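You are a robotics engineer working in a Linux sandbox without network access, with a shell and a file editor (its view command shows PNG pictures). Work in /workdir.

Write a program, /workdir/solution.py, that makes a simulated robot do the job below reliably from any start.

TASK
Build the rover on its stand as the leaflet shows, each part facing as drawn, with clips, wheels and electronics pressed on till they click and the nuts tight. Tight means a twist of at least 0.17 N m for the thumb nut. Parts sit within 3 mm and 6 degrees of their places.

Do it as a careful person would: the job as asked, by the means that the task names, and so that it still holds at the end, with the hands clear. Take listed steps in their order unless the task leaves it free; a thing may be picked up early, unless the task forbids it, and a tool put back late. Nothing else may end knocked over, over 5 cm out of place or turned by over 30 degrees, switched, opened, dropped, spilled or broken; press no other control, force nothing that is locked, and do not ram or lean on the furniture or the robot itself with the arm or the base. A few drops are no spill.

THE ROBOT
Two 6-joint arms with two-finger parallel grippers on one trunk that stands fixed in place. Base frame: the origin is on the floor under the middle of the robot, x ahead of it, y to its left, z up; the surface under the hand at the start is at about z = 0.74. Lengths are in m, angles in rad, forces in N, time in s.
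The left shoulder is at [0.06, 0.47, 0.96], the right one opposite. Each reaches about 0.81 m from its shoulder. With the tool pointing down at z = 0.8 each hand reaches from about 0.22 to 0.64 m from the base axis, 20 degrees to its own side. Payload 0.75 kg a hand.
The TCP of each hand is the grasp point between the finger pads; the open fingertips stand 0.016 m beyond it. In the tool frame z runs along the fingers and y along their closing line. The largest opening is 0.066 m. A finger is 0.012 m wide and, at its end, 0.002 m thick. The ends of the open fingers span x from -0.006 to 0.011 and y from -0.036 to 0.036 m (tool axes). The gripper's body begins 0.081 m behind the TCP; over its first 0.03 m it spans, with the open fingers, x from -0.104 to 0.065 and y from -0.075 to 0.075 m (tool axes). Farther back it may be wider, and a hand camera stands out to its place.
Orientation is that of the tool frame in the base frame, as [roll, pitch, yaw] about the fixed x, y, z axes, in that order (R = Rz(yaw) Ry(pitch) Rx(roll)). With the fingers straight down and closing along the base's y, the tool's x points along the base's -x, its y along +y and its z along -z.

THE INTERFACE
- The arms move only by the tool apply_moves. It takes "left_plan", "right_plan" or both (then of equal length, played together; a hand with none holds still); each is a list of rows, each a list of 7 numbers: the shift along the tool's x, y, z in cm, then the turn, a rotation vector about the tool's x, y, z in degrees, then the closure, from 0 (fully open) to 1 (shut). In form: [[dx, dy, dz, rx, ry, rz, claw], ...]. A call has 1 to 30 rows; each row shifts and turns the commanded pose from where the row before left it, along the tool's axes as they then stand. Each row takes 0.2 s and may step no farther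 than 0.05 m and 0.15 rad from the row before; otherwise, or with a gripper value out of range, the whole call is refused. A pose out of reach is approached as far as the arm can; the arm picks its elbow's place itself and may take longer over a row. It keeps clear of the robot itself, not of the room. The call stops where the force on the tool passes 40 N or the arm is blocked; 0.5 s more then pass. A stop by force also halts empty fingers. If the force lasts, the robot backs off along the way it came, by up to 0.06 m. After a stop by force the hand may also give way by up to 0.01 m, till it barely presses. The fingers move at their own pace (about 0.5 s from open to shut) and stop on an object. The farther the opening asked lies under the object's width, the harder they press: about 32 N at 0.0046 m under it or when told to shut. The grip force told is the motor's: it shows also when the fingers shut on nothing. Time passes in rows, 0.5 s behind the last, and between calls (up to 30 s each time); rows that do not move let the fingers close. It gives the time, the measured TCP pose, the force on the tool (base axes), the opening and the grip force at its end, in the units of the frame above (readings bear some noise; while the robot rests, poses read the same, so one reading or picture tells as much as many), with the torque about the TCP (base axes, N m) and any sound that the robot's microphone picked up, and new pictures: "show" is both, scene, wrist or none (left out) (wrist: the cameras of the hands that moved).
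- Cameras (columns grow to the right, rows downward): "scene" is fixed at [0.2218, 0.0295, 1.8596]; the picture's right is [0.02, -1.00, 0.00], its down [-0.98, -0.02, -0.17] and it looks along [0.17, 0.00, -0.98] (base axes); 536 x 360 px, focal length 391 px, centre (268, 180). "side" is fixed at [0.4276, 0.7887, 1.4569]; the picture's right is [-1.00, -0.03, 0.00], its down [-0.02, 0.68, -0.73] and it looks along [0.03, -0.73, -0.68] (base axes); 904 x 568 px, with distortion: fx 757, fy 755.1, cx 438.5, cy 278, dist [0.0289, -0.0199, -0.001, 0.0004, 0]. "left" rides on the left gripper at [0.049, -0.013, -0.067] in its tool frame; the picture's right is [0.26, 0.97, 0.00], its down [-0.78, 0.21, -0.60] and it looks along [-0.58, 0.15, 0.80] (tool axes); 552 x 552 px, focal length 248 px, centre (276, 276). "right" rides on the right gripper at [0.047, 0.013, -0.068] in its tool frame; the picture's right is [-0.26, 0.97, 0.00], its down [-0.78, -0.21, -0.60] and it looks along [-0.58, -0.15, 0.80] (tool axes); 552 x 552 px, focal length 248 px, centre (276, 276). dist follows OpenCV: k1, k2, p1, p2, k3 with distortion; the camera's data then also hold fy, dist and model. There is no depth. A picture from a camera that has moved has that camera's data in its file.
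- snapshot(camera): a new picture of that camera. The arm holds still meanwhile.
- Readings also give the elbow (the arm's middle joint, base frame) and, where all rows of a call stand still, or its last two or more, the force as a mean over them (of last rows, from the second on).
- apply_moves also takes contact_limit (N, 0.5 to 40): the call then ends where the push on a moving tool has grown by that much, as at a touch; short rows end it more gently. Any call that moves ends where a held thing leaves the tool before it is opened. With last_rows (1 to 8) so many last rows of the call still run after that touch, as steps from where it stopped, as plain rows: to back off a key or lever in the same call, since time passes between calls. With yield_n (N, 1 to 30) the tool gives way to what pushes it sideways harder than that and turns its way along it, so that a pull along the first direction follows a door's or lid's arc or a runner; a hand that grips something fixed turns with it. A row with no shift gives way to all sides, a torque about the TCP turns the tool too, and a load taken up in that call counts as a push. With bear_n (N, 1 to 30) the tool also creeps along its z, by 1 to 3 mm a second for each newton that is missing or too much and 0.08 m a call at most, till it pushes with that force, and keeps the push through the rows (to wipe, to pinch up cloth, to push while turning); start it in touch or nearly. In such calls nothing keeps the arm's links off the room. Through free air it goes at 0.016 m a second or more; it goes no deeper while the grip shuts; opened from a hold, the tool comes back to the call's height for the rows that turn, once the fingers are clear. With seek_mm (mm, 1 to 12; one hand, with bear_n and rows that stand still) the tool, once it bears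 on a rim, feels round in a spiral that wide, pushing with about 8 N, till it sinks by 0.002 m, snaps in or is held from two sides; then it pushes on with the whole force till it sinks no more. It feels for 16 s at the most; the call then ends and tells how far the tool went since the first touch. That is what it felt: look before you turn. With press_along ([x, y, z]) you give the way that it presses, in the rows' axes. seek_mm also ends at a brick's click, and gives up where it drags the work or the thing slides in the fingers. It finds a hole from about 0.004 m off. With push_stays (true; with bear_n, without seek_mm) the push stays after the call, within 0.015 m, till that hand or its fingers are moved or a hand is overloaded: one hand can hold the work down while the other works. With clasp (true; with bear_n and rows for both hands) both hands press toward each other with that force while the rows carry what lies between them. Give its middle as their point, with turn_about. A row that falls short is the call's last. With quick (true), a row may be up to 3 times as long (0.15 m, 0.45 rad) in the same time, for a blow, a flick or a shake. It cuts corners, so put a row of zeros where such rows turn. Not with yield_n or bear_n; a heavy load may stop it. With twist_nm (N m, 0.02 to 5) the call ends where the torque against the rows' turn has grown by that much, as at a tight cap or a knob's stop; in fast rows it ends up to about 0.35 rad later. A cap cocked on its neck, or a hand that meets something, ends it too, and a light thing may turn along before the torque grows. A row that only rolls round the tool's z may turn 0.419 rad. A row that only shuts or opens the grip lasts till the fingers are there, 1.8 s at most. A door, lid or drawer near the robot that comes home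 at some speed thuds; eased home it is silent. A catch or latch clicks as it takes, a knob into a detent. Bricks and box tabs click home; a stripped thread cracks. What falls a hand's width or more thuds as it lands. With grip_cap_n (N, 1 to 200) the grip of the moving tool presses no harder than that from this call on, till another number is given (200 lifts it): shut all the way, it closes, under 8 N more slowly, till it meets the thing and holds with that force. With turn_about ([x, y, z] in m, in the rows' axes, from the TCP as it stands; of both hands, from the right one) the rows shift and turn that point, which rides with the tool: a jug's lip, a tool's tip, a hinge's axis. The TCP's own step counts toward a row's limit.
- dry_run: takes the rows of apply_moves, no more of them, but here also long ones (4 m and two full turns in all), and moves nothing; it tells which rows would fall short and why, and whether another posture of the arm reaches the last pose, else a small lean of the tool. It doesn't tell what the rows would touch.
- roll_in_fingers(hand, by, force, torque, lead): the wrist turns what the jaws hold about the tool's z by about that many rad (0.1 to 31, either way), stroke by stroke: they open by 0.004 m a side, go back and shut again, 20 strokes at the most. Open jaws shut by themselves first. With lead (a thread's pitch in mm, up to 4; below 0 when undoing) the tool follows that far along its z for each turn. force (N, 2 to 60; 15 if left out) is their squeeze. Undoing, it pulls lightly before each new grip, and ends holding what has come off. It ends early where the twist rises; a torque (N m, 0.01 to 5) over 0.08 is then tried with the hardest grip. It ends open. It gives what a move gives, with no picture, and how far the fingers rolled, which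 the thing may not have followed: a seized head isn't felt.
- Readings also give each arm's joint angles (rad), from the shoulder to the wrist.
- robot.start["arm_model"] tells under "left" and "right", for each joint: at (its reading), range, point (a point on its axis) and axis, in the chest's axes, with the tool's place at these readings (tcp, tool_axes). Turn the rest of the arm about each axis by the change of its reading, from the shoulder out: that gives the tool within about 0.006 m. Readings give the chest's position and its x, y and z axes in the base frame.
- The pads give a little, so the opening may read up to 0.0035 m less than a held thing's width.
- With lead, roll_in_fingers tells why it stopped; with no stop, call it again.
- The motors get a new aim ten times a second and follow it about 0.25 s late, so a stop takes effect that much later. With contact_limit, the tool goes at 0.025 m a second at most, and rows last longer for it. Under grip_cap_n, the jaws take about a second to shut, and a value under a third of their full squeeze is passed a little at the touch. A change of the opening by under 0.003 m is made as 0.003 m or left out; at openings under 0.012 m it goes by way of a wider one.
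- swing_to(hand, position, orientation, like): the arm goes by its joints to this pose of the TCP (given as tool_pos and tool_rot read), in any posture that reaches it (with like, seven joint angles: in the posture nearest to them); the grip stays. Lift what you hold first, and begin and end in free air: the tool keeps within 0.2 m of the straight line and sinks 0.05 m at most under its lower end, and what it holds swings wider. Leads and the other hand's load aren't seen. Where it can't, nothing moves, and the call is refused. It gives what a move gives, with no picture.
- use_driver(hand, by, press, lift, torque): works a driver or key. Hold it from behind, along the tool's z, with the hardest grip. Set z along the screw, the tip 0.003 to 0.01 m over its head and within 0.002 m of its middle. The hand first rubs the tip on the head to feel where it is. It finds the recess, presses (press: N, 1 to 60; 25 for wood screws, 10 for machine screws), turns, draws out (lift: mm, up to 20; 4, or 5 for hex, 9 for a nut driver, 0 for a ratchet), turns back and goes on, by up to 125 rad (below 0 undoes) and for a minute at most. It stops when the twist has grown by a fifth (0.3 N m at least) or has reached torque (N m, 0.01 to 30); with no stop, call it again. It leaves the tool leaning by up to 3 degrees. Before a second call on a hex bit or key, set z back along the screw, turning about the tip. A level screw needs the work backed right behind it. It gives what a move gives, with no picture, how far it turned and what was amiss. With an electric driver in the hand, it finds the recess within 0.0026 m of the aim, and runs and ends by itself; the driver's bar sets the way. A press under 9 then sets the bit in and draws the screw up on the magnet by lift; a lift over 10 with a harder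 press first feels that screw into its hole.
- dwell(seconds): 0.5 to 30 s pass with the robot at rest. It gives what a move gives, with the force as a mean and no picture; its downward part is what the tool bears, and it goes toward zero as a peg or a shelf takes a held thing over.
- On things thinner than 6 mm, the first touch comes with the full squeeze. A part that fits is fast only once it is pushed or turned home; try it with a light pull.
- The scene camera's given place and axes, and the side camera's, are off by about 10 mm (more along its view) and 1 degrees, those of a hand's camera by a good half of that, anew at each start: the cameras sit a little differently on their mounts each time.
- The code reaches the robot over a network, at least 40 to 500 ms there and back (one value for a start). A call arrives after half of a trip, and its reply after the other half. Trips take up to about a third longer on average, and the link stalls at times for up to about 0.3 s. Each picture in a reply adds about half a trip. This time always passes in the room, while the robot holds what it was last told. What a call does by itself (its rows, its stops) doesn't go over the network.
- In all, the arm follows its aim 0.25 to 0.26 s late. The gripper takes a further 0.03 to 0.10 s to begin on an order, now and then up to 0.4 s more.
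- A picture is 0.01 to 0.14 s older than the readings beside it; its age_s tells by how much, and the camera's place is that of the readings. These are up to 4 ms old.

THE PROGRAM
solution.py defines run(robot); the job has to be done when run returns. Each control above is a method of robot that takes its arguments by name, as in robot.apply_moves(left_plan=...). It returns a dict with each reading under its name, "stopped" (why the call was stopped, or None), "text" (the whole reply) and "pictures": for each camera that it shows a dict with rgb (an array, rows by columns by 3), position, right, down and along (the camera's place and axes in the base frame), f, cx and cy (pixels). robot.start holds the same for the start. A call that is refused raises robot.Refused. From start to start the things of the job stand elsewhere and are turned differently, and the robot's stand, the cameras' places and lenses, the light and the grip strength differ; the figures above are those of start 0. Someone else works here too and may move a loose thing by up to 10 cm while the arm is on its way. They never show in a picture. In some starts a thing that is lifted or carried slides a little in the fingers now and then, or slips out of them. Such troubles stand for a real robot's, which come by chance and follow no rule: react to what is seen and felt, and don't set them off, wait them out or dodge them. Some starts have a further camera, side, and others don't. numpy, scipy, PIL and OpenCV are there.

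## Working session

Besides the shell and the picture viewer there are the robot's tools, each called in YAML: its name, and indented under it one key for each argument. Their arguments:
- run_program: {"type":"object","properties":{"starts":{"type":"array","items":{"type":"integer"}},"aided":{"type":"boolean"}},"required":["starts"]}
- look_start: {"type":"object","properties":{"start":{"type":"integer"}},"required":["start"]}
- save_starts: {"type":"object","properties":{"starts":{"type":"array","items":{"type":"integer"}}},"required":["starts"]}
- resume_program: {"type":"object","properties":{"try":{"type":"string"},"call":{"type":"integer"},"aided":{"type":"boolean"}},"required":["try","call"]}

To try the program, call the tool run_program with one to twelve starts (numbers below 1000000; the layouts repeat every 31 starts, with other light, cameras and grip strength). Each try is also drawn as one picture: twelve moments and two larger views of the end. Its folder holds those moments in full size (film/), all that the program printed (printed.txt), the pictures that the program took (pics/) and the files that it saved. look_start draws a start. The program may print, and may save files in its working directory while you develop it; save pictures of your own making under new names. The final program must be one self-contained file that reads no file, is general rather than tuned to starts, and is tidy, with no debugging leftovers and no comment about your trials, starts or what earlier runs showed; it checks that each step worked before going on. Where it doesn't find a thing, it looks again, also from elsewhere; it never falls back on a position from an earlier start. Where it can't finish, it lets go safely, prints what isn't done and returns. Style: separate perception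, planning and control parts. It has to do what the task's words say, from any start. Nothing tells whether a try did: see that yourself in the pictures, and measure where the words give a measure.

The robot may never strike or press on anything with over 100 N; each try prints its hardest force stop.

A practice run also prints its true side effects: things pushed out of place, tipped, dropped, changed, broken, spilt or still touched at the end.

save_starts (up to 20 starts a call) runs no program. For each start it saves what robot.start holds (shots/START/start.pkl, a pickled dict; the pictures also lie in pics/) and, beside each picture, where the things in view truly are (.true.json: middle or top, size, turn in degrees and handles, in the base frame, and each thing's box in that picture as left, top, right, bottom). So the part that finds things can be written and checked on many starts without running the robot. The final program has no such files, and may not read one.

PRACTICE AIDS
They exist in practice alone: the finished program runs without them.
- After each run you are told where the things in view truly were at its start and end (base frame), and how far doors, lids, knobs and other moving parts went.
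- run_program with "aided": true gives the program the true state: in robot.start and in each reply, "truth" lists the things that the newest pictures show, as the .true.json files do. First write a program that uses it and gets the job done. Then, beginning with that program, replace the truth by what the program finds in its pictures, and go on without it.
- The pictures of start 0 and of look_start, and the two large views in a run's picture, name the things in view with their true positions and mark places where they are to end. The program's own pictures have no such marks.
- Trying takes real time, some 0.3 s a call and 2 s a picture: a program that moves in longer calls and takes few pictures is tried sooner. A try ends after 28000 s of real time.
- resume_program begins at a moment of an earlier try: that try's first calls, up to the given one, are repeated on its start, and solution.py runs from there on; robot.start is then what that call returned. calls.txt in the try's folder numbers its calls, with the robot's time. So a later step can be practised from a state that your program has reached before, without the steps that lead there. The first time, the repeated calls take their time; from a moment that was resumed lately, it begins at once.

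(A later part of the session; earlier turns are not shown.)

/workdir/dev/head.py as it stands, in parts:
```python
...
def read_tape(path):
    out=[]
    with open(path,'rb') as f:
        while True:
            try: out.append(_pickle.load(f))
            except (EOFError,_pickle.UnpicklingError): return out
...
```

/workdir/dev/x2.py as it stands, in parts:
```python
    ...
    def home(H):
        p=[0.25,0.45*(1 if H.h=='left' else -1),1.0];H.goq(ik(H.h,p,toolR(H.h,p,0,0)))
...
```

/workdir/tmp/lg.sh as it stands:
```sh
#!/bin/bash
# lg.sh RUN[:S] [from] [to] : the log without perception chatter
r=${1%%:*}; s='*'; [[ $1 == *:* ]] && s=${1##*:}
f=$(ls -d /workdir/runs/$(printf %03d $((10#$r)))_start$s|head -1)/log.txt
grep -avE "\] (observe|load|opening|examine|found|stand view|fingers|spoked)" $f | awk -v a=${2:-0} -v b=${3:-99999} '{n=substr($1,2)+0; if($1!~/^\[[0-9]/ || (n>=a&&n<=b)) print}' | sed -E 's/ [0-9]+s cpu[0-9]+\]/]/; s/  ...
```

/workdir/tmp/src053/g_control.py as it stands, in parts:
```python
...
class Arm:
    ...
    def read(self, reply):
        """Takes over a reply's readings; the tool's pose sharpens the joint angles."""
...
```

run_program:
  starts: [560,561,562,563,564,565,566,567,568,569,573,576]

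```text
start 560: the program ran to its end; ended at 3395 s after 1504 calls; force stops 0; side effects: none; picture: runs/053_start560/film.png
truly, at the start (base frame, m): rover chassis middle [0.554, 0.132, 0.784], turned -95.0 degrees; upper deck middle [0.569, -0.22, 0.767], turned -70.0 degrees; rover battery middle [0.39, 0.126, 0.75], turned 81.0 degrees; rover motor middle [0.389, 0.022, 0.751], turned 50.0 degrees; rover motor middle [0.395, -0.213, 0.751], turned 156.0 degrees; tall spacer middle [0.315, 0.201, 0.761], turned 96.0 degrees; tall spacer middle [0.544, 0.219, 0.761], turned 2.0 degrees; tall spacer middle [0.42, -0.045, 0.761], turned 111.0 degrees; tall spacer middle [0.348, 0.249, 0.761], turned 154.0 degrees; rover wheel middle [0.413, 0.257, 0.776], turned 166.0 degrees; motor clip middle [0.514, 0.029, 0.748], turned 176.0 degrees; rover wheel middle [0.408, -0.377, 0.776], turned -28.0 degrees; motor clip middle [0.415, -0.131, 0.748], turned 67.0 degrees; thumb nut middle [0.405, -0.45, 0.746], turned 128.0 degrees; thumb nut middle [0.558, -0.125, 0.746], turned -133.0 degrees; thumb nut middle [0.709, -0.429, 0.746], turned -125.0 degrees
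truly, at the end (base frame, m): rover chassis middle [0.525, -0.05, 0.804], turned -90.0 degrees; upper deck middle [0.525, -0.05, 0.842], turned -90.0 degrees; rover battery middle [0.487, -0.05, 0.794], turned 91.0 degrees; rover motor middle [0.551, -0.002, 0.795], turned 90.0 degrees; rover motor middle [0.551, -0.098, 0.795], turned 90.0 degrees; tall spacer middle [0.454, -0.089, 0.805], turned -107.0 degrees; tall spacer middle [0.453, -0.013, 0.805], turned 14.0 degrees; tall spacer middle [0.598, -0.007, 0.805], turned -10.0 degrees; rover wheel middle [0.574, 0.019, 0.792], turned 167.0 degrees; motor clip middle [0.547, -0.01, 0.804], turned 91.0 degrees; rover wheel middle [0.574, -0.118, 0.794], turned 4.0 degrees; thumb nut middle [0.454, -0.089, 0.836], turned -71.0 degrees; thumb nut middle [0.598, -0.007, 0.836], turned 137.0 degrees; thumb nut middle [0.453, -0.013, 0.836], turned -108.0 degrees; thumb nut middle [0.599, -0.093, 0.836], turned 6.0 degrees; control board middle [0.57, -0.05, 0.841], turned -90.0 degrees
Trouble: the thumb nut is not where it was
The rover is built.

start 561: the program ran to its end; ended at 2808 s after 1213 calls; force stops 0; side effects: none; picture: runs/053_start561/film.png
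truly, at the start (base frame, m): rover chassis middle [0.501, 0.183, 0.784], turned -90.0 degrees; upper deck middle [0.576, -0.415, 0.756], turned -50.0 degrees; rover battery middle [0.313, 0.175, 0.75], turned -177.0 degrees; rover motor middle [0.299, 0.099, 0.751], turned 39.0 degrees; rover motor middle [0.368, -0.021, 0.751], turned 157.0 degrees; tall spacer middle [0.593, 0.032, 0.761], turned -79.0 degrees; tall spacer middle [0.386, 0.244, 0.761], turned -136.0 degrees; tall spacer middle [0.344, 0.278, 0.761], turned 77.0 degrees; tall spacer middle [0.526, 0.067, 0.746], turned 0.0 degrees; rover wheel middle [0.335, 0.358, 0.776], turned -169.0 degrees; motor clip middle [0.377, 0.091, 0.748], turned 171.0 degrees; rover wheel middle [0.348, -0.35, 0.776], turned 12.0 degrees; motor clip middle [0.318, -0.082, 0.748], turned -61.0 degrees; thumb nut middle [0.412, -0.12, 0.746], turned -155.0 degrees; thumb nut middle [0.279, -0.344, 0.746], turned -33.0 degrees; thumb nut middle [0.337, -0.156, 0.746], turned -174.0 degrees
truly, at the end (base frame, m): rover chassis middle [0.475, 0.0, 0.804], turned -90.0 degrees; upper deck middle [0.476, 0.0, 0.842], turned -90.0 degrees; rover battery middle [0.437, -0.001, 0.794], turned -90.0 degrees; rover motor middle [0.5, 0.047, 0.795], turned 90.0 degrees; rover motor middle [0.5, -0.048, 0.795], turned 89.0 degrees; tall spacer middle [0.549, 0.043, 0.805], turned -112.0 degrees; tall spacer middle [0.548, -0.043, 0.805], turned -19.0 degrees; tall spacer middle [0.403, -0.039, 0.805], turned -152.0 degrees; tall spacer middle [0.403, 0.037, 0.805], turned 48.0 degrees; rover wheel middle [0.524, 0.068, 0.795], turned 175.0 degrees; motor clip middle [0.498, 0.038, 0.802], turned 90.0 degrees; rover wheel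 middle [0.524, -0.069, 0.794], turned 3.0 degrees; motor clip middle [0.498, -0.039, 0.802], turned 90.0 degrees; thumb nut middle [0.548, 0.043, 0.836], turned 113.0 degrees; thumb nut middle [0.404, -0.038, 0.836], turned 159.0 degrees; thumb nut middle [0.403, 0.038, 0.836], turned 33.0 degrees
Trouble: the arm was stopped on its way
Trouble: the board is not where it was
The rover is built.

start 562: the program ran to its end; ended at 2892 s after 1143 calls; force stops 0; side effects: none; picture: runs/053_start562/film.png
truly, at the start (base frame, m): rover chassis middle [0.45, 0.162, 0.784], turned -90.0 degrees; upper deck middle [0.455, -0.257, 0.768], turned -97.0 degrees; rover battery middle [0.321, -0.035, 0.75], turned -51.0 degrees; rover motor middle [0.274, 0.098, 0.751], turned 10.0 degrees; rover motor middle [0.3, -0.144, 0.751], turned 171.0 degrees; tall spacer middle [0.318, 0.207, 0.761], turned -65.0 degrees; tall spacer middle [0.303, 0.255, 0.761], turned 36.0 degrees; tall spacer middle [0.347, 0.058, 0.761], turned -65.0 degrees; tall spacer middle [0.497, 0.374, 0.761], turned 78.0 degrees; rover wheel middle [0.242, 0.176, 0.776], turned 143.0 degrees; motor clip middle [0.435, 0.069, 0.748], turned -67.0 degrees; rover wheel middle [0.267, -0.402, 0.776], turned -1.0 degrees; motor clip middle [0.249, -0.221, 0.748], turned 2.0 degrees; thumb nut middle [0.401, -0.151, 0.746], turned 175.0 degrees; thumb nut middle [0.667, -0.387, 0.746], turned -120.0 degrees; thumb nut middle [0.486, -0.468, 0.746], turned 171.0 degrees
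truly, at the end (base frame, m): rover chassis middle [0.425, -0.05, 0.804], turned -91.0 degrees; upper deck middle [0.425, -0.05, 0.842], turned -91.0 degrees; rover battery middle [0.387, -0.049, 0.794], turned 89.0 degrees; rover motor middle [0.452, -0.002, 0.795], turned 89.0 degrees; rover motor middle [0.45, -0.098, 0.795], turned 88.0 degrees; tall spacer middle [0.353, -0.087, 0.805], turned 115.0 degrees; tall spacer middle [0.354, -0.01, 0.805], turned -146.0 degrees; tall spacer middle [0.498, -0.094, 0.805], turned -94.0 degrees; tall spacer middle [0.499, -0.008, 0.805], turned -139.0 degrees; rover wheel middle [0.476, 0.018, 0.794], turned 175.0 degrees; motor clip middle [0.447, -0.089, 0.802], turned 88.0 degrees; rover wheel middle [0.473, -0.118, 0.795], turned 2.0 degrees; motor clip middle [0.448, -0.011, 0.802], turned 88.0 degrees; thumb nut middle [0.499, -0.008, 0.836], turned 61.0 degrees; thumb nut middle [0.354, -0.01, 0.836], turned -104.0 degrees; thumb nut middle [0.498, -0.094, 0.836], turned 25.0 degrees
The rover is built.

start 563: the program ran to its end; ended at 2739 s after 1262 calls; force stops 0; side effects: none; picture: runs/053_start563/film.png
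truly, at the start (base frame, m): rover chassis middle [0.541, 0.204, 0.784], turned -95.0 degrees; upper deck middle [0.493, -0.208, 0.768], turned -102.0 degrees; rover battery middle [0.279, 0.263, 0.75], turned 84.0 degrees; rover motor middle [0.336, 0.062, 0.751], turned 5.0 degrees; rover motor middle [0.324, -0.135, 0.751], turned 169.0 degrees; tall spacer middle [0.596, 0.377, 0.761], turned 94.0 degrees; tall spacer middle [0.389, 0.168, 0.761], turned -39.0 degrees; tall spacer middle [0.51, 0.118, 0.761], turned -52.0 degrees; tall spacer middle [0.659, 0.302, 0.761], turned 45.0 degrees; rover wheel middle [0.381, 0.298, 0.776], turned -169.0 degrees; motor clip middle [0.282, -0.054, 0.748], turned -2.0 degrees; rover wheel middle [0.339, -0.311, 0.776], turned 16.0 degrees; motor clip middle [0.378, -0.007, 0.748], turned -86.0 degrees; thumb nut middle [0.587, -0.1, 0.746], turned 27.0 degrees; thumb nut middle [0.537, -0.109, 0.746], turned 104.0 degrees; thumb nut middle [0.328, -0.401, 0.746], turned 176.0 degrees
truly, at the end (base frame, m): rover chassis middle [0.475, 0.001, 0.804], turned -91.0 degrees; upper deck middle [0.475, 0.001, 0.842], turned -91.0 degrees; rover battery middle [0.437, 0.002, 0.794], turned -91.0 degrees; rover motor middle [0.501, 0.048, 0.795], turned 89.0 degrees; rover motor middle [0.501, -0.048, 0.795], turned 88.0 degrees; tall spacer middle [0.549, 0.042, 0.805], turned -68.0 degrees; tall spacer middle [0.403, -0.036, 0.805], turned 103.0 degrees; tall spacer middle [0.548, -0.043, 0.805], turned -21.0 degrees; tall spacer middle [0.404, 0.04, 0.805], turned 49.0 degrees; rover wheel middle [0.525, 0.068, 0.794], turned 174.0 degrees; motor clip middle [0.497, -0.039, 0.802], turned 89.0 degrees; rover wheel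 middle [0.523, -0.069, 0.794], turned 4.0 degrees; motor clip middle [0.498, 0.039, 0.802], turned 89.0 degrees; thumb nut middle [0.549, 0.042, 0.836], turned -17.0 degrees; thumb nut middle [0.404, 0.04, 0.836], turned 138.0 degrees; thumb nut middle [0.548, -0.044, 0.836], turned -24.0 degrees
The rover is built.

start 564: the program ran to its end; ended at 2859 s after 1212 calls; force stops 0; side effects: none; picture: runs/053_start564/film.png
truly, at the start (base frame, m): rover chassis middle [0.518, 0.239, 0.784], turned -93.0 degrees; upper deck middle [0.703, -0.262, 0.756], turned 148.0 degrees; rover battery middle [0.299, 0.078, 0.75], turned 69.0 degrees; rover motor middle [0.363, 0.196, 0.751], turned -8.0 degrees; rover motor middle [0.287, -0.027, 0.751], turned 154.0 degrees; tall spacer middle [0.396, 0.305, 0.761], turned 89.0 degrees; tall spacer middle [0.282, 0.513, 0.761], turned -33.0 degrees; tall spacer middle [0.628, 0.128, 0.761], turned 128.0 degrees; tall spacer middle [0.501, 0.36, 0.761], turned -167.0 degrees; rover wheel middle [0.295, 0.379, 0.776], turned 179.0 degrees; motor clip middle [0.371, 0.107, 0.748], turned 121.0 degrees; rover wheel middle [0.337, -0.216, 0.776], turned -15.0 degrees; motor clip middle [0.334, 0.299, 0.748], turned 51.0 degrees; thumb nut middle [0.408, -0.17, 0.746], turned -114.0 degrees; thumb nut middle [0.633, -0.098, 0.746], turned -43.0 degrees; thumb nut middle [0.518, -0.221, 0.746], turned -85.0 degrees
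truly, at the end (base frame, m): rover chassis middle [0.475, 0.099, 0.804], turned -89.0 degrees; upper deck middle [0.475, 0.1, 0.842], turned -89.0 degrees; rover battery middle [0.437, 0.099, 0.794], turned -89.0 degrees; rover motor middle [0.5, 0.148, 0.795], turned 92.0 degrees; rover motor middle [0.501, 0.052, 0.795], turned 91.0 degrees; tall spacer middle [0.548, 0.143, 0.805], turned 70.0 degrees; tall spacer middle [0.404, 0.06, 0.805], turned -77.0 degrees; tall spacer middle [0.403, 0.137, 0.805], turned 160.0 degrees; rover wheel middle [0.523, 0.169, 0.794], turned 26.0 degrees; motor clip middle [0.497, 0.139, 0.802], turned 92.0 degrees; rover wheel middle [0.525, 0.032, 0.794], turned 4.0 degrees; thumb nut middle [0.404, 0.061, 0.836], turned 79.0 degrees; thumb nut middle [0.403, 0.137, 0.836], turned -22.0 degrees; thumb nut middle [0.548, 0.143, 0.836], turned 99.0 degrees; thumb nut middle [0.549, 0.057, 0.836], turned -162.0 degrees; control board middle [0.52, 0.101, 0.841], turned -89.0 degrees
The rover is built.

start 565: the program ran to its end; ended at 2963 s after 1312 calls; force stops 0; side effects: none; picture: runs/053_start565/film.png
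truly, at the start (base frame, m): rover chassis middle [0.484, 0.18, 0.784], turned -96.0 degrees; upper deck middle [0.591, -0.398, 0.756], turned -177.0 degrees; rover battery middle [0.318, 0.233, 0.75], turned 49.0 degrees; rover motor middle [0.303, 0.107, 0.751], turned 14.0 degrees; rover motor middle [0.296, 0.017, 0.751], turned -169.0 degrees; tall spacer middle [0.602, 0.074, 0.761], turned -145.0 degrees; tall spacer middle [0.365, 0.17, 0.761], turned 146.0 degrees; tall spacer middle [0.646, 0.321, 0.761], turned 48.0 degrees; tall spacer middle [0.37, 0.295, 0.761], turned -29.0 degrees; rover wheel middle [0.304, 0.347, 0.776], turned 169.0 degrees; motor clip middle [0.613, -0.03, 0.748], turned 74.0 degrees; rover wheel middle [0.34, -0.378, 0.776], turned 28.0 degrees; motor clip middle [0.391, 0.069, 0.748], turned 94.0 degrees; thumb nut middle [0.61, 0.033, 0.746], turned 27.0 degrees; thumb nut middle [0.579, -0.117, 0.746], turned 136.0 degrees; thumb nut middle [0.603, -0.227, 0.746], turned 148.0 degrees
truly, at the end (base frame, m): rover chassis middle [0.475, 0.0, 0.804], turned -90.0 degrees; upper deck middle [0.475, 0.001, 0.842], turned -90.0 degrees; rover battery middle [0.438, 0.001, 0.794], turned -90.0 degrees; rover motor middle [0.501, 0.048, 0.795], turned 90.0 degrees; rover motor middle [0.5, -0.048, 0.795], turned 89.0 degrees; tall spacer middle [0.403, -0.037, 0.805], turned -154.0 degrees; tall spacer middle [0.548, -0.043, 0.805], turned -111.0 degrees; tall spacer middle [0.548, 0.043, 0.805], turned -16.0 degrees; tall spacer middle [0.403, 0.039, 0.805], turned 153.0 degrees; rover wheel middle [0.525, 0.068, 0.795], turned 175.0 degrees; motor clip middle [0.498, 0.039, 0.802], turned 90.0 degrees; rover wheel middle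 [0.523, -0.068, 0.795], turned 5.0 degrees; motor clip middle [0.497, -0.039, 0.802], turned 90.0 degrees; thumb nut middle [0.549, 0.043, 0.836], turned -41.0 degrees; thumb nut middle [0.404, 0.039, 0.836], turned 100.0 degrees; thumb nut middle [0.548, -0.043, 0.836], turned 167.0 degrees
The rover is built.

start 566: the program ran to its end; ended at 2777 s after 1093 calls; force stops 0; side effects: none; picture: runs/053_start566/film.png
truly, at the start (base frame, m): rover chassis middle [0.394, 0.203, 0.784], turned -80.0 degrees; upper deck middle [0.619, -0.414, 0.756], turned 132.0 degrees; rover battery middle [0.382, -0.075, 0.75], turned -38.0 degrees; rover motor middle [0.245, 0.124, 0.751], turned 28.0 degrees; rover motor middle [0.347, -0.177, 0.751], turned 166.0 degrees; tall spacer middle [0.364, 0.093, 0.761], turned -21.0 degrees; tall spacer middle [0.627, 0.364, 0.746], turned -67.0 degrees; tall spacer middle [0.531, 0.103, 0.761], turned -122.0 degrees; tall spacer middle [0.338, 0.317, 0.761], turned -4.0 degrees; rover wheel middle [0.3, 0.377, 0.776], turned -180.0 degrees; motor clip middle [0.221, 0.221, 0.748], turned 165.0 degrees; rover wheel middle [0.328, -0.252, 0.776], turned 1.0 degrees; motor clip middle [0.561, -0.125, 0.748], turned 154.0 degrees; thumb nut middle [0.273, -0.428, 0.746], turned -106.0 degrees; thumb nut middle [0.463, -0.461, 0.746], turned -82.0 degrees; thumb nut middle [0.54, -0.021, 0.746], turned -137.0 degrees
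truly, at the end (base frame, m): rover chassis middle [0.425, 0.0, 0.804], turned -90.0 degrees; upper deck middle [0.425, 0.0, 0.842], turned -91.0 degrees; rover battery middle [0.387, 0.0, 0.794], turned -90.0 degrees; rover motor middle [0.451, 0.048, 0.795], turned 90.0 degrees; rover motor middle [0.45, -0.048, 0.795], turned 89.0 degrees; tall spacer middle [0.498, -0.043, 0.805], turned -37.0 degrees; tall spacer middle [0.354, 0.039, 0.805], turned 177.0 degrees; tall spacer middle [0.353, -0.038, 0.805], turned 140.0 degrees; tall spacer middle [0.498, 0.042, 0.805], turned 141.0 degrees; rover wheel middle [0.475, 0.068, 0.795], turned 173.0 degrees; motor clip middle [0.447, -0.039, 0.802], turned 90.0 degrees; rover wheel middle [0.473, -0.068, 0.794], turned 28.0 degrees; motor clip middle [0.448, 0.039, 0.802], turned 89.0 degrees; thumb nut middle [0.353, -0.037, 0.836], turned -104.0 degrees; thumb nut middle [0.498, -0.043, 0.836], turned 135.0 degrees; thumb nut middle [0.354, 0.039, 0.836], turned -168.0 degrees
The rover is built.

start 567: the program ran to its end; ended at 3997 s after 1870 calls; force stops 0; side effects: none; picture: runs/053_start567/film.png
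truly, at the start (base frame, m): rover chassis middle [0.591, 0.179, 0.784], turned -83.0 degrees; upper deck middle [0.533, -0.163, 0.768], turned 76.0 degrees; rover battery middle [0.489, 0.439, 0.75], turned 88.0 degrees; rover motor middle [0.406, 0.12, 0.751], turned 27.0 degrees; rover motor middle [0.37, -0.072, 0.751], turned 149.0 degrees; tall spacer middle [0.427, 0.278, 0.761], turned -73.0 degrees; tall spacer middle [0.358, 0.179, 0.761], turned 38.0 degrees; tall spacer middle [0.644, 0.277, 0.761], turned 25.0 degrees; tall spacer middle [0.332, 0.095, 0.761], turned -70.0 degrees; rover wheel middle [0.392, 0.344, 0.776], turned 165.0 degrees; motor clip middle [0.379, 0.029, 0.748], turned -160.0 degrees; rover wheel middle [0.375, -0.346, 0.776], turned -6.0 degrees; motor clip middle [0.386, 0.273, 0.748], turned -175.0 degrees; thumb nut middle [0.317, -0.157, 0.746], turned -111.0 degrees; thumb nut middle [0.753, -0.36, 0.746], turned 126.0 degrees; thumb nut middle [0.638, -0.302, 0.746], turned -61.0 degrees
truly, at the end (base frame, m): rover chassis middle [0.525, 0.0, 0.804], turned -91.0 degrees; upper deck middle [0.525, 0.001, 0.842], turned -91.0 degrees; rover battery middle [0.487, 0.001, 0.794], turned -90.0 degrees; rover motor middle [0.552, 0.048, 0.795], turned 90.0 degrees; rover motor middle [0.551, -0.048, 0.795], turned 88.0 degrees; tall spacer middle [0.599, 0.043, 0.805], turned 71.0 degrees; tall spacer middle [0.453, -0.037, 0.805], turned -128.0 degrees; tall spacer middle [0.454, 0.039, 0.805], turned -28.0 degrees; rover wheel middle [0.576, 0.068, 0.795], turned 177.0 degrees; rover wheel middle [0.573, -0.068, 0.795], turned 0.0 degrees; thumb nut middle [0.136, -0.126, 0.052], turned 36.0 degrees; thumb nut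 middle [0.598, -0.044, 0.836], turned 133.0 degrees; thumb nut middle [0.599, 0.042, 0.837], turned 42.0 degrees; thumb nut middle [0.349, -0.031, 0.746], turned -35.0 degrees; control board middle [0.381, -0.236, 0.746], turned -95.0 degrees; signal beacon middle [0.373, -0.141, 0.751], turned -121.0 degrees
Trouble: the motor is not where it was
Trouble: the arm was stopped on its way
Trouble: the open fingers meet something
Trouble: the open fingers meet something
Trouble: the thumb nut does not go home in its seat
Trouble: the thumb nut does not go home in its seat
Trouble: the thumb nut does not go home in its seat
Trouble: the thumb nut does not go home in its seat
Trouble: the thumb nut does not go home in its seat
Trouble: the thumb nut does not go home in its seat
Not done: thumb nut, thumb nut, thumb nut, board, beacon, sensor

start 568: the program ran to its end; ended at 3349 s after 1209 calls; force stops 0; side effects: none; picture: runs/053_start568/film.png
truly, at the start (base frame, m): rover chassis middle [0.381, 0.156, 0.784], turned -84.0 degrees; upper deck middle [0.587, -0.46, 0.768], turned -151.0 degrees; rover battery middle [0.4, 0.425, 0.75], turned -151.0 degrees; rover motor middle [0.266, 0.041, 0.751], turned -11.0 degrees; rover motor middle [0.298, -0.168, 0.751], turned 128.0 degrees; tall spacer middle [0.322, -0.096, 0.761], turned 107.0 degrees; tall spacer middle [0.516, 0.36, 0.761], turned -128.0 degrees; tall spacer middle [0.226, 0.227, 0.761], turned -141.0 degrees; tall spacer middle [0.255, 0.33, 0.761], turned 105.0 degrees; rover wheel middle [0.325, 0.338, 0.776], turned 163.0 degrees; motor clip middle [0.359, 0.016, 0.748], turned 167.0 degrees; rover wheel middle [0.345, -0.266, 0.776], turned 19.0 degrees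; motor clip middle [0.466, 0.045, 0.748], turned 30.0 degrees; thumb nut middle [0.536, -0.489, 0.746], turned 129.0 degrees; thumb nut middle [0.37, -0.144, 0.746], turned 75.0 degrees; thumb nut middle [0.565, -0.307, 0.746], turned 122.0 degrees
truly, at the end (base frame, m): rover chassis middle [0.425, -0.05, 0.804], turned -90.0 degrees; upper deck middle [0.425, -0.05, 0.842], turned -90.0 degrees; rover battery middle [0.388, -0.049, 0.794], turned -90.0 degrees; rover motor middle [0.451, -0.002, 0.795], turned 90.0 degrees; rover motor middle [0.451, -0.097, 0.795], turned 89.0 degrees; tall spacer middle [0.498, -0.093, 0.805], turned 137.0 degrees; tall spacer middle [0.499, -0.007, 0.805], turned 13.0 degrees; rover wheel middle [0.474, 0.018, 0.795], turned 178.0 degrees; motor clip middle [0.448, -0.011, 0.802], turned 90.0 degrees; rover wheel middle [0.475, -0.118, 0.795], turned 4.0 degrees; motor clip middle [0.447, -0.088, 0.802], turned -91.0 degrees; thumb nut middle [0.498, -0.093, 0.836], turned 121.0 degrees; thumb nut middle [0.354, -0.012, 0.836], turned -140.0 degrees; thumb nut middle [0.499, -0.007, 0.836], turned -35.0 degrees; thumb nut middle [0.353, -0.088, 0.836], turned 95.0 degrees; control board middle [0.469, -0.05, 0.841], turned -90.0 degrees
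Trouble: the sensor has slipped
The rover is built.

start 569: the program ran to its end; ended at 2988 s after 1208 calls; force stops 0; side effects: none; picture: runs/053_start569/film.png
truly, at the start (base frame, m): rover chassis middle [0.481, 0.099, 0.784], turned -88.0 degrees; upper deck middle [0.43, -0.149, 0.766], turned 89.0 degrees; rover battery middle [0.27, 0.152, 0.75], turned -80.0 degrees; rover motor middle [0.24, 0.072, 0.751], turned 19.0 degrees; rover motor middle [0.25, -0.115, 0.751], turned 161.0 degrees; tall spacer middle [0.334, 0.07, 0.761], turned 178.0 degrees; tall spacer middle [0.492, 0.387, 0.761], turned 147.0 degrees; tall spacer middle [0.318, 0.001, 0.761], turned -122.0 degrees; tall spacer middle [0.226, 0.338, 0.761], turned 162.0 degrees; rover wheel middle [0.291, 0.322, 0.776], turned -172.0 degrees; motor clip middle [0.269, -0.346, 0.748], turned 75.0 degrees; rover wheel middle [0.281, -0.431, 0.776], turned -29.0 degrees; motor clip middle [0.245, 0.239, 0.748], turned -21.0 degrees; thumb nut middle [0.62, -0.452, 0.746], turned 151.0 degrees; thumb nut middle [0.482, -0.511, 0.746], turned -125.0 degrees; thumb nut middle [0.556, -0.114, 0.746], turned 169.0 degrees
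truly, at the end (base frame, m): rover chassis middle [0.424, -0.05, 0.804], turned -91.0 degrees; upper deck middle [0.424, -0.05, 0.842], turned -91.0 degrees; rover battery middle [0.386, -0.049, 0.794], turned 89.0 degrees; rover motor middle [0.45, -0.002, 0.795], turned 89.0 degrees; rover motor middle [0.449, -0.098, 0.795], turned 88.0 degrees; tall spacer middle [0.351, -0.086, 0.805], turned -35.0 degrees; tall spacer middle [0.498, -0.008, 0.805], turned -83.0 degrees; tall spacer middle [0.497, -0.094, 0.805], turned -75.0 degrees; tall spacer middle [0.353, -0.01, 0.805], turned -12.0 degrees; rover wheel middle [0.474, 0.018, 0.794], turned 173.0 degrees; motor clip middle [0.447, -0.011, 0.802], turned 88.0 degrees; rover wheel middle [0.472, -0.118, 0.795], turned 10.0 degrees; motor clip middle [0.446, -0.089, 0.802], turned 88.0 degrees; thumb nut middle [0.352, -0.086, 0.836], turned 113.0 degrees; thumb nut middle [0.497, -0.094, 0.836], turned 83.0 degrees; thumb nut middle [0.498, -0.008, 0.836], turned 114.0 degrees
The rover is built.

start 573: the program ran to its end; ended at 2775 s after 1097 calls; force stops 0; side effects: none; picture: runs/053_start573/film.png
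truly, at the start (base frame, m): rover chassis middle [0.451, 0.219, 0.784], turned -91.0 degrees; upper deck middle [0.581, -0.305, 0.756], turned 119.0 degrees; rover battery middle [0.537, 0.394, 0.75], turned 57.0 degrees; rover motor middle [0.253, 0.086, 0.751], turned -4.0 degrees; rover motor middle [0.302, -0.023, 0.751], turned -164.0 degrees; tall spacer middle [0.318, 0.12, 0.761], turned -69.0 degrees; tall spacer middle [0.325, 0.423, 0.761], turned 12.0 degrees; tall spacer middle [0.4, 0.131, 0.761], turned 104.0 degrees; rover wheel middle [0.238, 0.389, 0.776], turned -161.0 degrees; motor clip middle [0.244, 0.328, 0.748], turned -92.0 degrees; rover wheel middle [0.245, -0.28, 0.776], turned -20.0 degrees; motor clip middle [0.395, -0.038, 0.748], turned -101.0 degrees; thumb nut middle [0.327, -0.217, 0.746], turned 37.0 degrees; thumb nut middle [0.596, -0.087, 0.746], turned -45.0 degrees; thumb nut middle [0.328, -0.358, 0.746], turned -6.0 degrees; thumb nut middle [0.441, -0.263, 0.746], turned 138.0 degrees
truly, at the end (base frame, m): rover chassis middle [0.424, 0.05, 0.804], turned -90.0 degrees; upper deck middle [0.424, 0.051, 0.842], turned -90.0 degrees; rover battery middle [0.386, 0.05, 0.794], turned -90.0 degrees; rover motor middle [0.449, 0.098, 0.795], turned 90.0 degrees; rover motor middle [0.451, 0.003, 0.795], turned 90.0 degrees; tall spacer middle [0.353, 0.012, 0.805], turned -82.0 degrees; tall spacer middle [0.498, 0.093, 0.805], turned 148.0 degrees; tall spacer middle [0.498, 0.008, 0.805], turned 115.0 degrees; tall spacer middle [0.352, 0.088, 0.805], turned -75.0 degrees; rover wheel middle [0.473, 0.118, 0.795], turned 178.0 degrees; motor clip middle [0.447, 0.012, 0.802], turned 90.0 degrees; rover wheel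 middle [0.474, -0.018, 0.795], turned 4.0 degrees; motor clip middle [0.446, 0.089, 0.802], turned -90.0 degrees; thumb nut middle [0.352, 0.088, 0.836], turned -125.0 degrees; thumb nut middle [0.497, 0.093, 0.836], turned -72.0 degrees; thumb nut middle [0.498, 0.007, 0.836], turned 175.0 degrees
The rover is built.

start 576: the program ran to its end; ended at 2764 s after 1177 calls; force stops 0; side effects: none; picture: runs/053_start576/film.png
truly, at the start (base frame, m): rover chassis middle [0.442, 0.239, 0.784], turned -89.0 degrees; upper deck middle [0.622, -0.288, 0.763], turned -16.0 degrees; rover battery middle [0.522, 0.122, 0.75], turned 35.0 degrees; rover motor middle [0.329, 0.135, 0.751], turned 18.0 degrees; rover motor middle [0.363, -0.01, 0.751], turned 132.0 degrees; tall spacer middle [0.25, 0.175, 0.761], turned -144.0 degrees; tall spacer middle [0.37, 0.319, 0.761], turned -111.0 degrees; tall spacer middle [0.565, 0.294, 0.761], turned 101.0 degrees; tall spacer middle [0.309, 0.418, 0.761], turned -141.0 degrees; rover wheel middle [0.243, 0.282, 0.776], turned 163.0 degrees; motor clip middle [0.315, 0.321, 0.748], turned 96.0 degrees; rover wheel middle [0.235, -0.307, 0.776], turned -17.0 degrees; motor clip middle [0.539, -0.018, 0.748], turned 100.0 degrees; thumb nut middle [0.452, -0.283, 0.746], turned 18.0 degrees; thumb nut middle [0.674, -0.334, 0.747], turned -135.0 degrees; thumb nut middle [0.325, -0.155, 0.746], turned -119.0 degrees
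truly, at the end (base frame, m): rover chassis middle [0.424, 0.05, 0.804], turned -91.0 degrees; upper deck middle [0.425, 0.051, 0.842], turned -91.0 degrees; rover battery middle [0.387, 0.051, 0.794], turned -91.0 degrees; rover motor middle [0.451, 0.098, 0.795], turned 90.0 degrees; rover motor middle [0.45, 0.003, 0.795], turned 88.0 degrees; tall spacer middle [0.497, 0.007, 0.805], turned 45.0 degrees; tall spacer middle [0.354, 0.09, 0.805], turned -144.0 degrees; tall spacer middle [0.353, 0.014, 0.805], turned -111.0 degrees; tall spacer middle [0.499, 0.093, 0.805], turned -16.0 degrees; rover wheel middle [0.475, 0.118, 0.795], turned 175.0 degrees; motor clip middle [0.448, 0.089, 0.802], turned 90.0 degrees; rover wheel middle [0.473, -0.018, 0.795], turned 3.0 degrees; motor clip middle [0.446, 0.012, 0.802], turned 89.0 degrees; thumb nut middle [0.354, 0.09, 0.836], turned -132.0 degrees; thumb nut middle [0.352, 0.014, 0.836], turned -127.0 degrees; thumb nut middle [0.499, 0.092, 0.836], turned -152.0 degrees
The rover is built.
```

```bash
cd /workdir
grep -an "TROUBLE\|STOPPED.*left the tool\|HEARD\|SLIP\|plan \|found thumb\|checkpoint" runs/053_start567/log.txt | sed -E 's/ [0-9]+s cpu[0-9]+\]/]/; s/  +/ /g' | awk -F'[][]' '$2+0>500' | cut -c1-200 | head -90
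```

```text
816:[656] checkpoint 14
817:[656] plan thumb nut 4.7 | l w24 [ 314. -158. 740.] tilt 35 | l w24 [598. 39. 829.] tilt 35 
828:[667] HEARD thud, thud, thud, thud
829:[667] STOPPED left stopped in row 6 (left hand): the held thing left the tool; the commanded pose is now the measured one
830:[667] TROUBLE the arm was stopped on its way
860:[679] plan thumb nut 6.5 | r w24 [ 655. -202. 740.] tilt 50 | r w24 [598. 39. 829.] tilt 50 
861:[679] plan thumb nut 6.3 | r w24 [ 634. -306. 740.] tilt 50 | r w24 [598. 39. 829.] tilt 50 
886:[697] checkpoint 14
912:[730] TROUBLE the open fingers meet something
1064:[913] TROUBLE the open fingers meet something
1074:[915] plan thumb nut 6.5 | r w24 [ 655. -202. 740.] tilt 50 | r w24 [598. 39. 829.] tilt 50 
1153:[977] SLIP [ 0.25 0.1 -0.34 -0.34 2.9 0.37] 0.58 0.73 45 57
1256:[1061] TROUBLE the thumb nut does not go home in its seat
1258:[1062] plan thumb nut 8.8 | r w23 [360. 83. 752.] tilt 36 | l w24 [360. 83. 752.] tilt 50 | l w24 [598. 39. 829.] tilt 40 
1264:[1069] checkpoint 14
1265:[1069] plan thumb nut 5.3 | l w24 [358. 87. 752.] tilt 45 | l w24 [598. 39. 829.] tilt 45 
1488:[1230] TROUBLE the thumb nut does not go home in its seat
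1490:[1231] plan thumb nut 9.4 | l w24 [394. 115. 752.] tilt 46 | l w24 [394. 115. 752.] tilt 50 | l w24 [598. 39. 829.] tilt 40 
1496:[1237] checkpoint 14
1497:[1237] plan thumb nut 5.5 | l w24 [392. 112. 752.] tilt 50 | l w24 [598. 39. 829.] tilt 40 
1527:[1261] SLIP [-0.75 -0.08 -1.41 -0.58 -7.01 0.29] 0.6 0.72 41 54
1688:[1386] TROUBLE the thumb nut does not go home in its seat
1690:[1387] plan thumb nut 9.6 | l w24 [360. 83. 752.] tilt 43 | r w24 [360. 83. 752.] tilt 41 | r w24 [598. 39. 829.] tilt 50 
1696:[1394] checkpoint 14
1697:[1394] plan thumb nut 5.6 | r w24 [356. 91. 752.] tilt 41 | r w24 [598. 39. 829.] tilt 50 
1830:[1501] SLIP [-0.03 0.14 -2.23 -0.58 -5.04 0.6 ] 0.44 0.56 36 49
1885:[1543] TROUBLE the thumb nut does not go home in its seat
1887:[1544] plan thumb nut 9.5 | r w23 [361. 81. 752.] tilt 36 | l w24 [361. 81. 752.] tilt 31 | l w24 [598. 39. 830.] tilt 60 
1893:[1550] checkpoint 14
1894:[1550] plan thumb nut 5.8 | l w24 [360. 88. 752.] tilt 26 | l w24 [598. 39. 830.] tilt 65 
2081:[1699] TROUBLE the thumb nut does not go home in its seat
2083:[1700] plan thumb nut 10.1 | l w23 [359. 85. 752.] tilt 26 | l w24 [359. 85. 752.] tilt 26 | l w24 [598. 39. 830.] tilt 65 
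2089:[1706] checkpoint 14
2090:[1706] plan thumb nut 6.6 | l w24 [360. 85. 752.] tilt 26 | l w24 [598. 39. 830.] tilt 65 
2264:[1843] SLIP [-0.42 0.02 -1.23 -0.26 -5.54 -0.1 ] 0.43 0.61 35 53
2281:[1855] TROUBLE the thumb nut does not go home in its seat
2306:[1868] found thumb nut 0.58 [347.89 -32.67 745.16]
2307:[1870] checkpoint 14
2308:[1870] checkpoint 14
```

View /workdir/runs/053_start567/film.png

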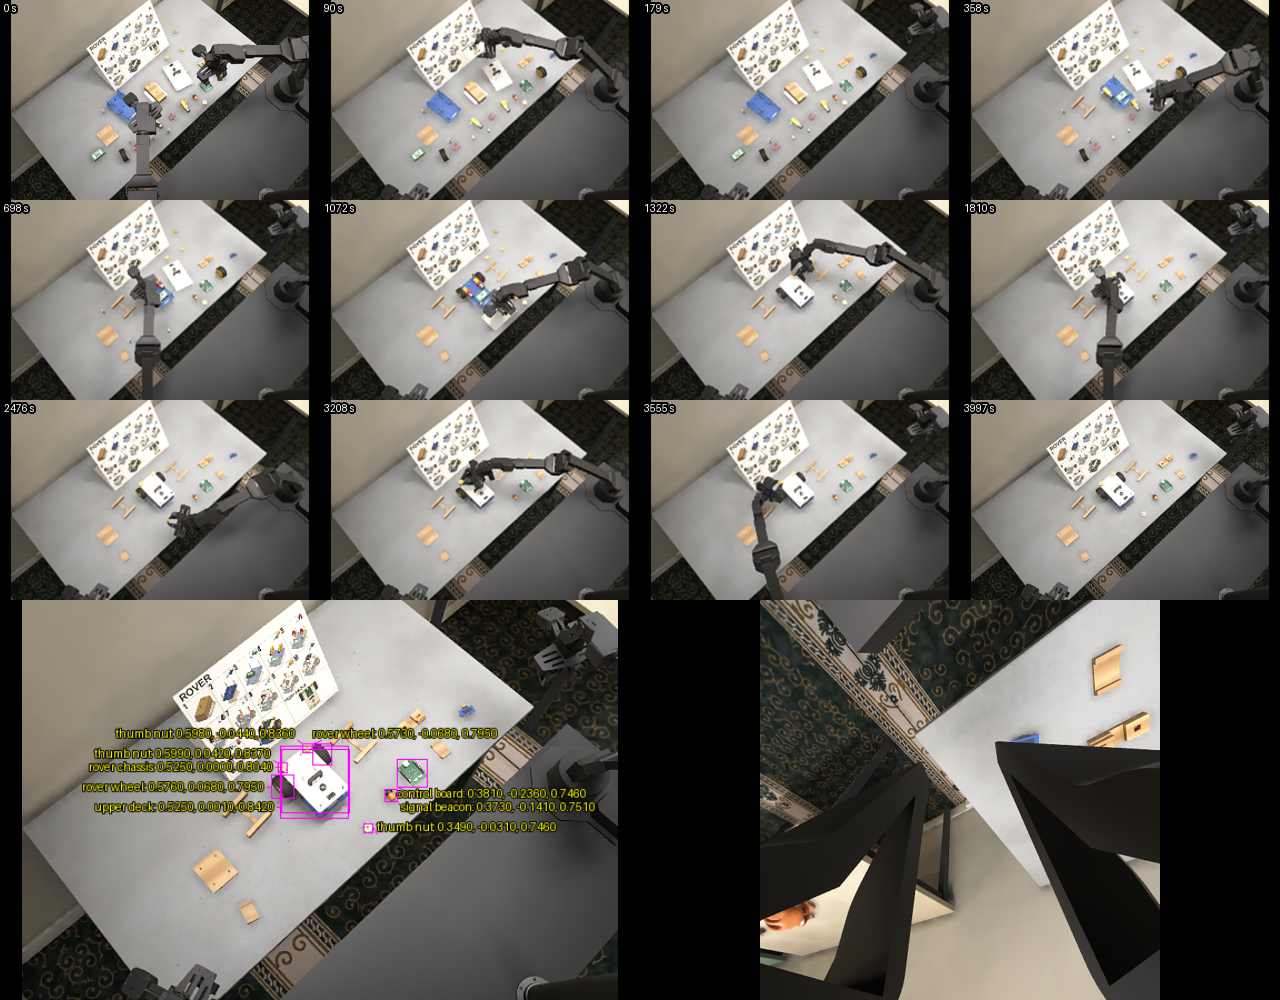

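```bash
cd /workdir; tmp/lg.sh 053:567 656 735; echo ...; tmp/lg.sh 053:567 870 940; grep -a "^\[91[0-5] " runs/053_start567/log.txt | cut -c1-330
```

```text
[656] misfit thumb nut 1 0.74 [ 0.59 0.3 -0.5 0.43 0.67 -0. ]
[656] checkpoint 14
[656] plan thumb nut 4.7 | l w24 [ 314. -158. 740.] tilt 35 | l w24 [598. 39. 829.] tilt 35 
[657] descent 40
[660] pinpoint thumb nut 0.79 1.4
[664] reached [-0.09 -0.41 0.58]
[665] settle 0.47 [ 0.19 -0.34 0.72 -1.67 -0.39 2.85] pinch at [ 3.96 -0.11 12.44]
[667] HEARD thud, thud, thud, thud
[667] STOPPED left stopped in row 6 (left hand): the held thing left the tool; the commanded pose is now the measured one
[667] TROUBLE the arm was stopped on its way
[679] plan thumb nut 6.5 | r w24 [ 655. -202. 740.] tilt 50 | r w24 [598. 39. 829.] tilt 50 
[679] plan thumb nut 6.3 | r w24 [ 634. -306. 740.] tilt 50 | r w24 [598. 39. 829.] tilt 50 
[680] descent 40
[681] pinpoint thumb nut 0.9 0.6
[685] reached [ 1.39 -0.54 0.28]
[686] settle 0.71 [-0.4 -0.31 -0.24 1.32 0.26 0.44] pinch at [ 2.67 -0.1 11.58]
[692] before [ -0.06 0.56 -15.42] [ 0.21 -0.12 -0.04]
[693] probe [ 0. -0. 0.] 0.0 [ -0.69 0. -12.15] [12.15] [2.7 2.06 3.39]
[694] advance [-1.02 -0.25 -4.39] [4.38] [-15.71 -12.56 5.56]
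[694] seated [-1.02 -0.25 -4.39]
[697] checkpoint 14
[697] stroke 1.5 ('left', 9, 40)
[704] reached [-0.42 -0.03 0.87]
[706] turn 1.1 False 0 8 [1.24 1.45 0.36] 22.8 -0.02
[710] reached [ 0.18 -0.68 1.56]
[712] turn 2.2 False 0 8 [1.53 1.17 0.92] 22.8 0.0
[716] reached [ 0.1 -0.58 2.93]
[718] turn 3.4 False 0 8 [1.17 1. 2.57] 22.8 0.03
[722] reached [ 0.31 0.83 -1.27]
[724] turn 4.5 False 0 8 [ 0.44 2.53 -1.4 ] 22.8 -0.05
[728] reached [ 0.52 -2.05 5.66]
[730] TROUBLE the open fingers meet something
[730] stroke 1.51 ('left', 9, 40)
...
[870] turn 30.2 False 0 8 [ 0.73 1.86 -0.46] 22.4 -0.01
[874] reached [ 0.8 2.7 -4.95]
[875] corrected [ 0.43 3.26 -4.77]
[877] turn 31.3 False 0 8 [-0.14 2.14 -3.1 ] 22.4 -0.02
[881] reached [-0.94 -1.69 1.9 ]
[883] turn 32.4 False 0 8 [0.86 1.63 1.79] 22.4 0.0
[887] reached [ 0.12 -0.91 1.76]
[889] turn 33.5 False 0 8 [1.05 0.57 1.55] 22.4 0.06
[893] reached [-0.22 -1.3 1.08]
[895] turn 34.6 False 0 8 [0.1 2.01 1.31] 22.4 0.05
[899] reached [-0.43 0.77 -1.76]
[901] turn 35.7 False 0 8 [ 0.12 1.58 -1.28] 22.4 -0.01
[905] reached [-0.7 -1.07 1.19]
[907] turn 36.9 False 0 8 [0.5 1.72 1.31] 22.4 0.05
[911] reached [-0.09 2.35 -6.26]
[913] TROUBLE the open fingers meet something
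[915] plan thumb nut 6.5 | r w24 [ 655. -202. 740.] tilt 50 | r w24 [598. 39. 829.] tilt 50 
[916] descent 40
[918] pinpoint thumb nut 0.92 0.4
[922] reached [ 0.03 0.04 -0.69]
[923] settle 0.72 [-0.55 -0.26 0.1 -0.79 0.05 -1.37] pinch at [ 3.42 -0.13 12.19]
[929] before [ -0.47 -0.28 -19.17] [-0.13 0.12 0.1 ]
[930] probe [ 0. -0. 0.] 0.0 [ -0.57 -0.14 -12.8 ] [12.8] [-1.31 -0.68 4.33]
[931] advance [ -2. -2.45 -12.38] [12.38] [-10.95 -8.54 8.17]
[937] before [ -0.17 -0.5 -19.55] [-0.13 0.22 0.04]
[938] probe [ 0. -0. 0.] 0.0 [ -0.61 -0.18 -14.35] [14.35] [-6.01 -3.96 4.7 ]
[911 2196s cpu131] reached [-0.09  2.35 -6.26]
[913 2200s cpu131] TROUBLE the open fingers meet something
[915 2207s cpu131] opening 66.0 66.0 0.1
[915 2207s cpu132] examine thumb nut [552.49 164.93   0.  ] 1 [0.09 0.05 0.06 0.13 0.13]
[915 2207s cpu133] examine thumb nut [644.32 187.84   0.  ] 1 [ 0.04  0.04  0.03  0.02 -0.  ]
[915 2207s cpu134] examine thumb nut [427.69  44.96   0.  ] 1 [ 0.01  0.01 -0.06 -0.07 -0.06]
[915 2207s cpu134] examine thumb nut [600.86 178.28   0.  ] 1 [0.07 0.06 0.18 0.1  0.17]
[915 2207s cpu135] examine thumb nut [513.45  31.45   0.  ] 1 [ 0.12  0.11  0.03 -0.02 -0.01]
[915 2207s cpu136] examine thumb nut [766.89 124.07   0.  ] 1 [0.12 0.1  0.23 0.11 0.08]
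[915 2207s cpu136] examine thumb nut [ 662.95 -156.86    0.  ] 1 [0.12 0.08 0.14 0.15 0.07]
[915 2207s cpu137] examine thumb nut [ 747.66 -666.88    0.  ] 1 [0.08 0.08 0.01 0.01 0.01]
[915 2207s cpu137] plan thumb nut 6.5 | r w24 [ 655. -202.  740.] tilt 50  | r w24 [598.  39. 829.] tilt 50 
```

```bash
cd /workdir; export OMP_NUM_THREADS=1 OPENBLAS_NUM_THREADS=1; cat > tmp/q2.py <<'E'
exec(open('dev/lib.py').read())
t=read_tape('runs/053_start567/tape.pkl')
for n,name,k,r in t:
    if 660<=n<=668: print(n,name,len(k.get('left_plan',[])),np.array(r['left_tool_pos'])*1000,r['left_width'],r['stopped'],r.get('heard'))
E
python3 tmp/q2.py; grep -n "class Router" -A135 src/f_planning.py
```

```text
660 apply_moves 29 [ 315.7 -145.2  794.8] 0.0347 None None
661 apply_moves 9 [ 316.1 -144.2  769.6] 0.0347 None None
662 apply_moves 4 [ 317.1 -146.8  762.5] 0.0347 None None
663 apply_moves 4 [ 317.5 -146.8  760.6] 0.0347 None None
664 apply_moves 4 [ 316.1 -145.5  752. ] 0.0347 None None
665 apply_moves 2 [ 316.2 -145.5  751.9] 0.0224 None None
666 apply_moves 10 [ 315.5 -145.2  778.9] 0.0224 None None
667 apply_moves 21 [ 325.4 -141.2  887.7] 0.0 stopped in row 6 (left hand): the held thing left the tool; the commanded pose is now the measured one thud, thud, thud, thud
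668 apply_moves 2 [ 325.9 -142.2  888.4] 0.0 None None
75:class Router:
76-    """Finds free ways for a hand and what it holds. Bodies are things placed in the tool's frame."""
77-
78-    RISES = (0, 25, 50, 80, 110, 160, 230)
79-
80-    def __init__(self, chain, bodies, room):
81-        self.chain, self.bodies, self.room = chain, bodies, room
82-
83-    def margin(self, postures, enough):
84-        least = FAR
85-        for T in self.chain.tool(np.array(postures)):
86-            for body in self.bodies:
87-                moved = Thing(body.shape, T @ body.T)
88-                least = min(least, height_over_table(moved), self.room.around(moved, enough))
89-            if least < enough:
90-                break
91-        return least
92-
93-    def headroom(self, T, shift):
94-        """The least room around the bodies as they shift from a pose and then rise."""
95-        way = [shift / 2] + [shift + rise * EZ for rise in range(0, 100, 12)]
96-        return min(self.room.around(Thing(body.shape, pose(step) @ T @ body.T)) for step in way for body in self.bodies)
97-
98-    def sidestep(self, T):
99-        """The shift that takes the bodies out from under what would keep them from rising."""
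100-        shifts = [length * rot(k * 30 * DEG * EZ) @ EX + 3 * EZ for length in (12, 24, 40, 60) for k in range(12)]
101-        return max(shifts, key=lambda shift: min(self.headroom(T, shift), 7) - norm(shift) / 25)
102-
103-    def exits(self, q, safe):
104-        """Ways up from a posture that come no nearer to anything than is safe, or than it is already."""
105-        T, needed, ways = self.chain.tool(q), min(self.margin([q], -5) - 1.5, safe), []
106-        for rise in self.RISES:
107-            way = np.vstack([q, straight(self.chain, T, rise * EZ, 15)[1:]]) if rise else q[None]
108-            if rise and (np.abs(np.diff(way, axis=0)).max() > 0.6 or self.margin(way[len(ways[-1]):], needed) < needed):
109-                break
110-            ways.append(way)
111-        return ways
112-
113-    def route(self, start, end):
114-        """Legs from one posture to another, no higher than need be, or None."""
115-        def effort(ways):
116-            return max(self.chain.tool(way[-1])[2, 3] for way in ways) + 3 * sum(map(len, ways))
117-
118-        for (safe, wanted), folded in itertools.product(((5, 22), (5, 9), (0, 9), (-3, 4)), (False, True)):
119-            pairs = itertools.product(self.exits(start, safe), self.exits(end, safe))
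120-            for up, down in sorted(pairs, key=effort):
121-                stops = [up[-1], down[-1]]
122-                if folded:
123-                    stops[1:1] = [np.r_[q[0], -0.55, 1.9, q[3:]] for q in stops]
124-                if self.margin(stops, wanted) < wanted:
125-                    continue
126-                if all(self.margin(sweep(a, b), wanted) >= wanted for a, b in zip(stops, stops[1:])):
127-                    return [leg for leg in [up, *zip(stops, stops[1:]), down[::-1]] if len(leg) > 1]
128-        return None
129-
130-
131-def search_pattern(way, span, pitch):
132-    """Offsets across a direction at which to feel for a seat, in widening rings, and turns for a part with a wide span."""
133-    R, turn = turn_onto(EZ, way), 1.6 / span if span > 40 else 0.0
134-    offsets = [R @ [np.sin(a), np.cos(a), 0] * ring * pitch for ring, count in enumerate((1, 6, 10))
135-               for a in np.arange(count) * 2 * np.pi / count]
136-    offsets.sort(key=lambda offset: round(norm(offset) - 0.3 * abs(offset[2]) - 0.1 * offset[2], 1))
137-    centred = [(offsets[0], share * turn) for share in ((0, 0, 1, -1) if turn else (0, 0))]
138-    return centred + list(zip(offsets[1:], itertools.cycle((0, turn / 2, -turn / 2))))
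139-
140-
141-def viewpoints(chain, mount, target, distance, direction, near, roll=None):
142-    """Postures, the best first, in which the camera has a point in the clear part of its picture."""
143-    aim = mount[:3, :3] @ unit([0, -0.38, 1])
144-    leans = [rot(lean * DEG * np.array([np.cos(a), np.sin(a), 0])) for lean in (0, 10, 20, 30, 42, 55)
145-             for a in np.arange(12 if lean else 1) * np.pi / 6]
146-    rolls = turns(2, np.arange(18) * np.pi / 9) @ turn_onto(aim, EZ)
147-    R = (turn_onto(EZ, direction) @ np.array(leans)[:, None] @ rolls).reshape(-1, 3, 3)
148-    poses = np.repeat(np.eye(4)[None], len(R), 0)
149-    poses[:, :3, :3], poses[:, :3, 3] = R, target - R @ (aim * distance + mount[:3, 3])
150-    q = chain.solve(poses)
151-    cost = chain.strain(q) + 2.5 * np.arccos(np.clip(R @ aim @ unit(direction), -1, 1))
152-    cost += 0.1 * np.abs(q - near).sum(1) if roll is None else 0.6 * np.abs(q[:, 5] - roll)
153-    return [q[k] for k in np.argsort(cost) if np.isfinite(cost[k])]
```

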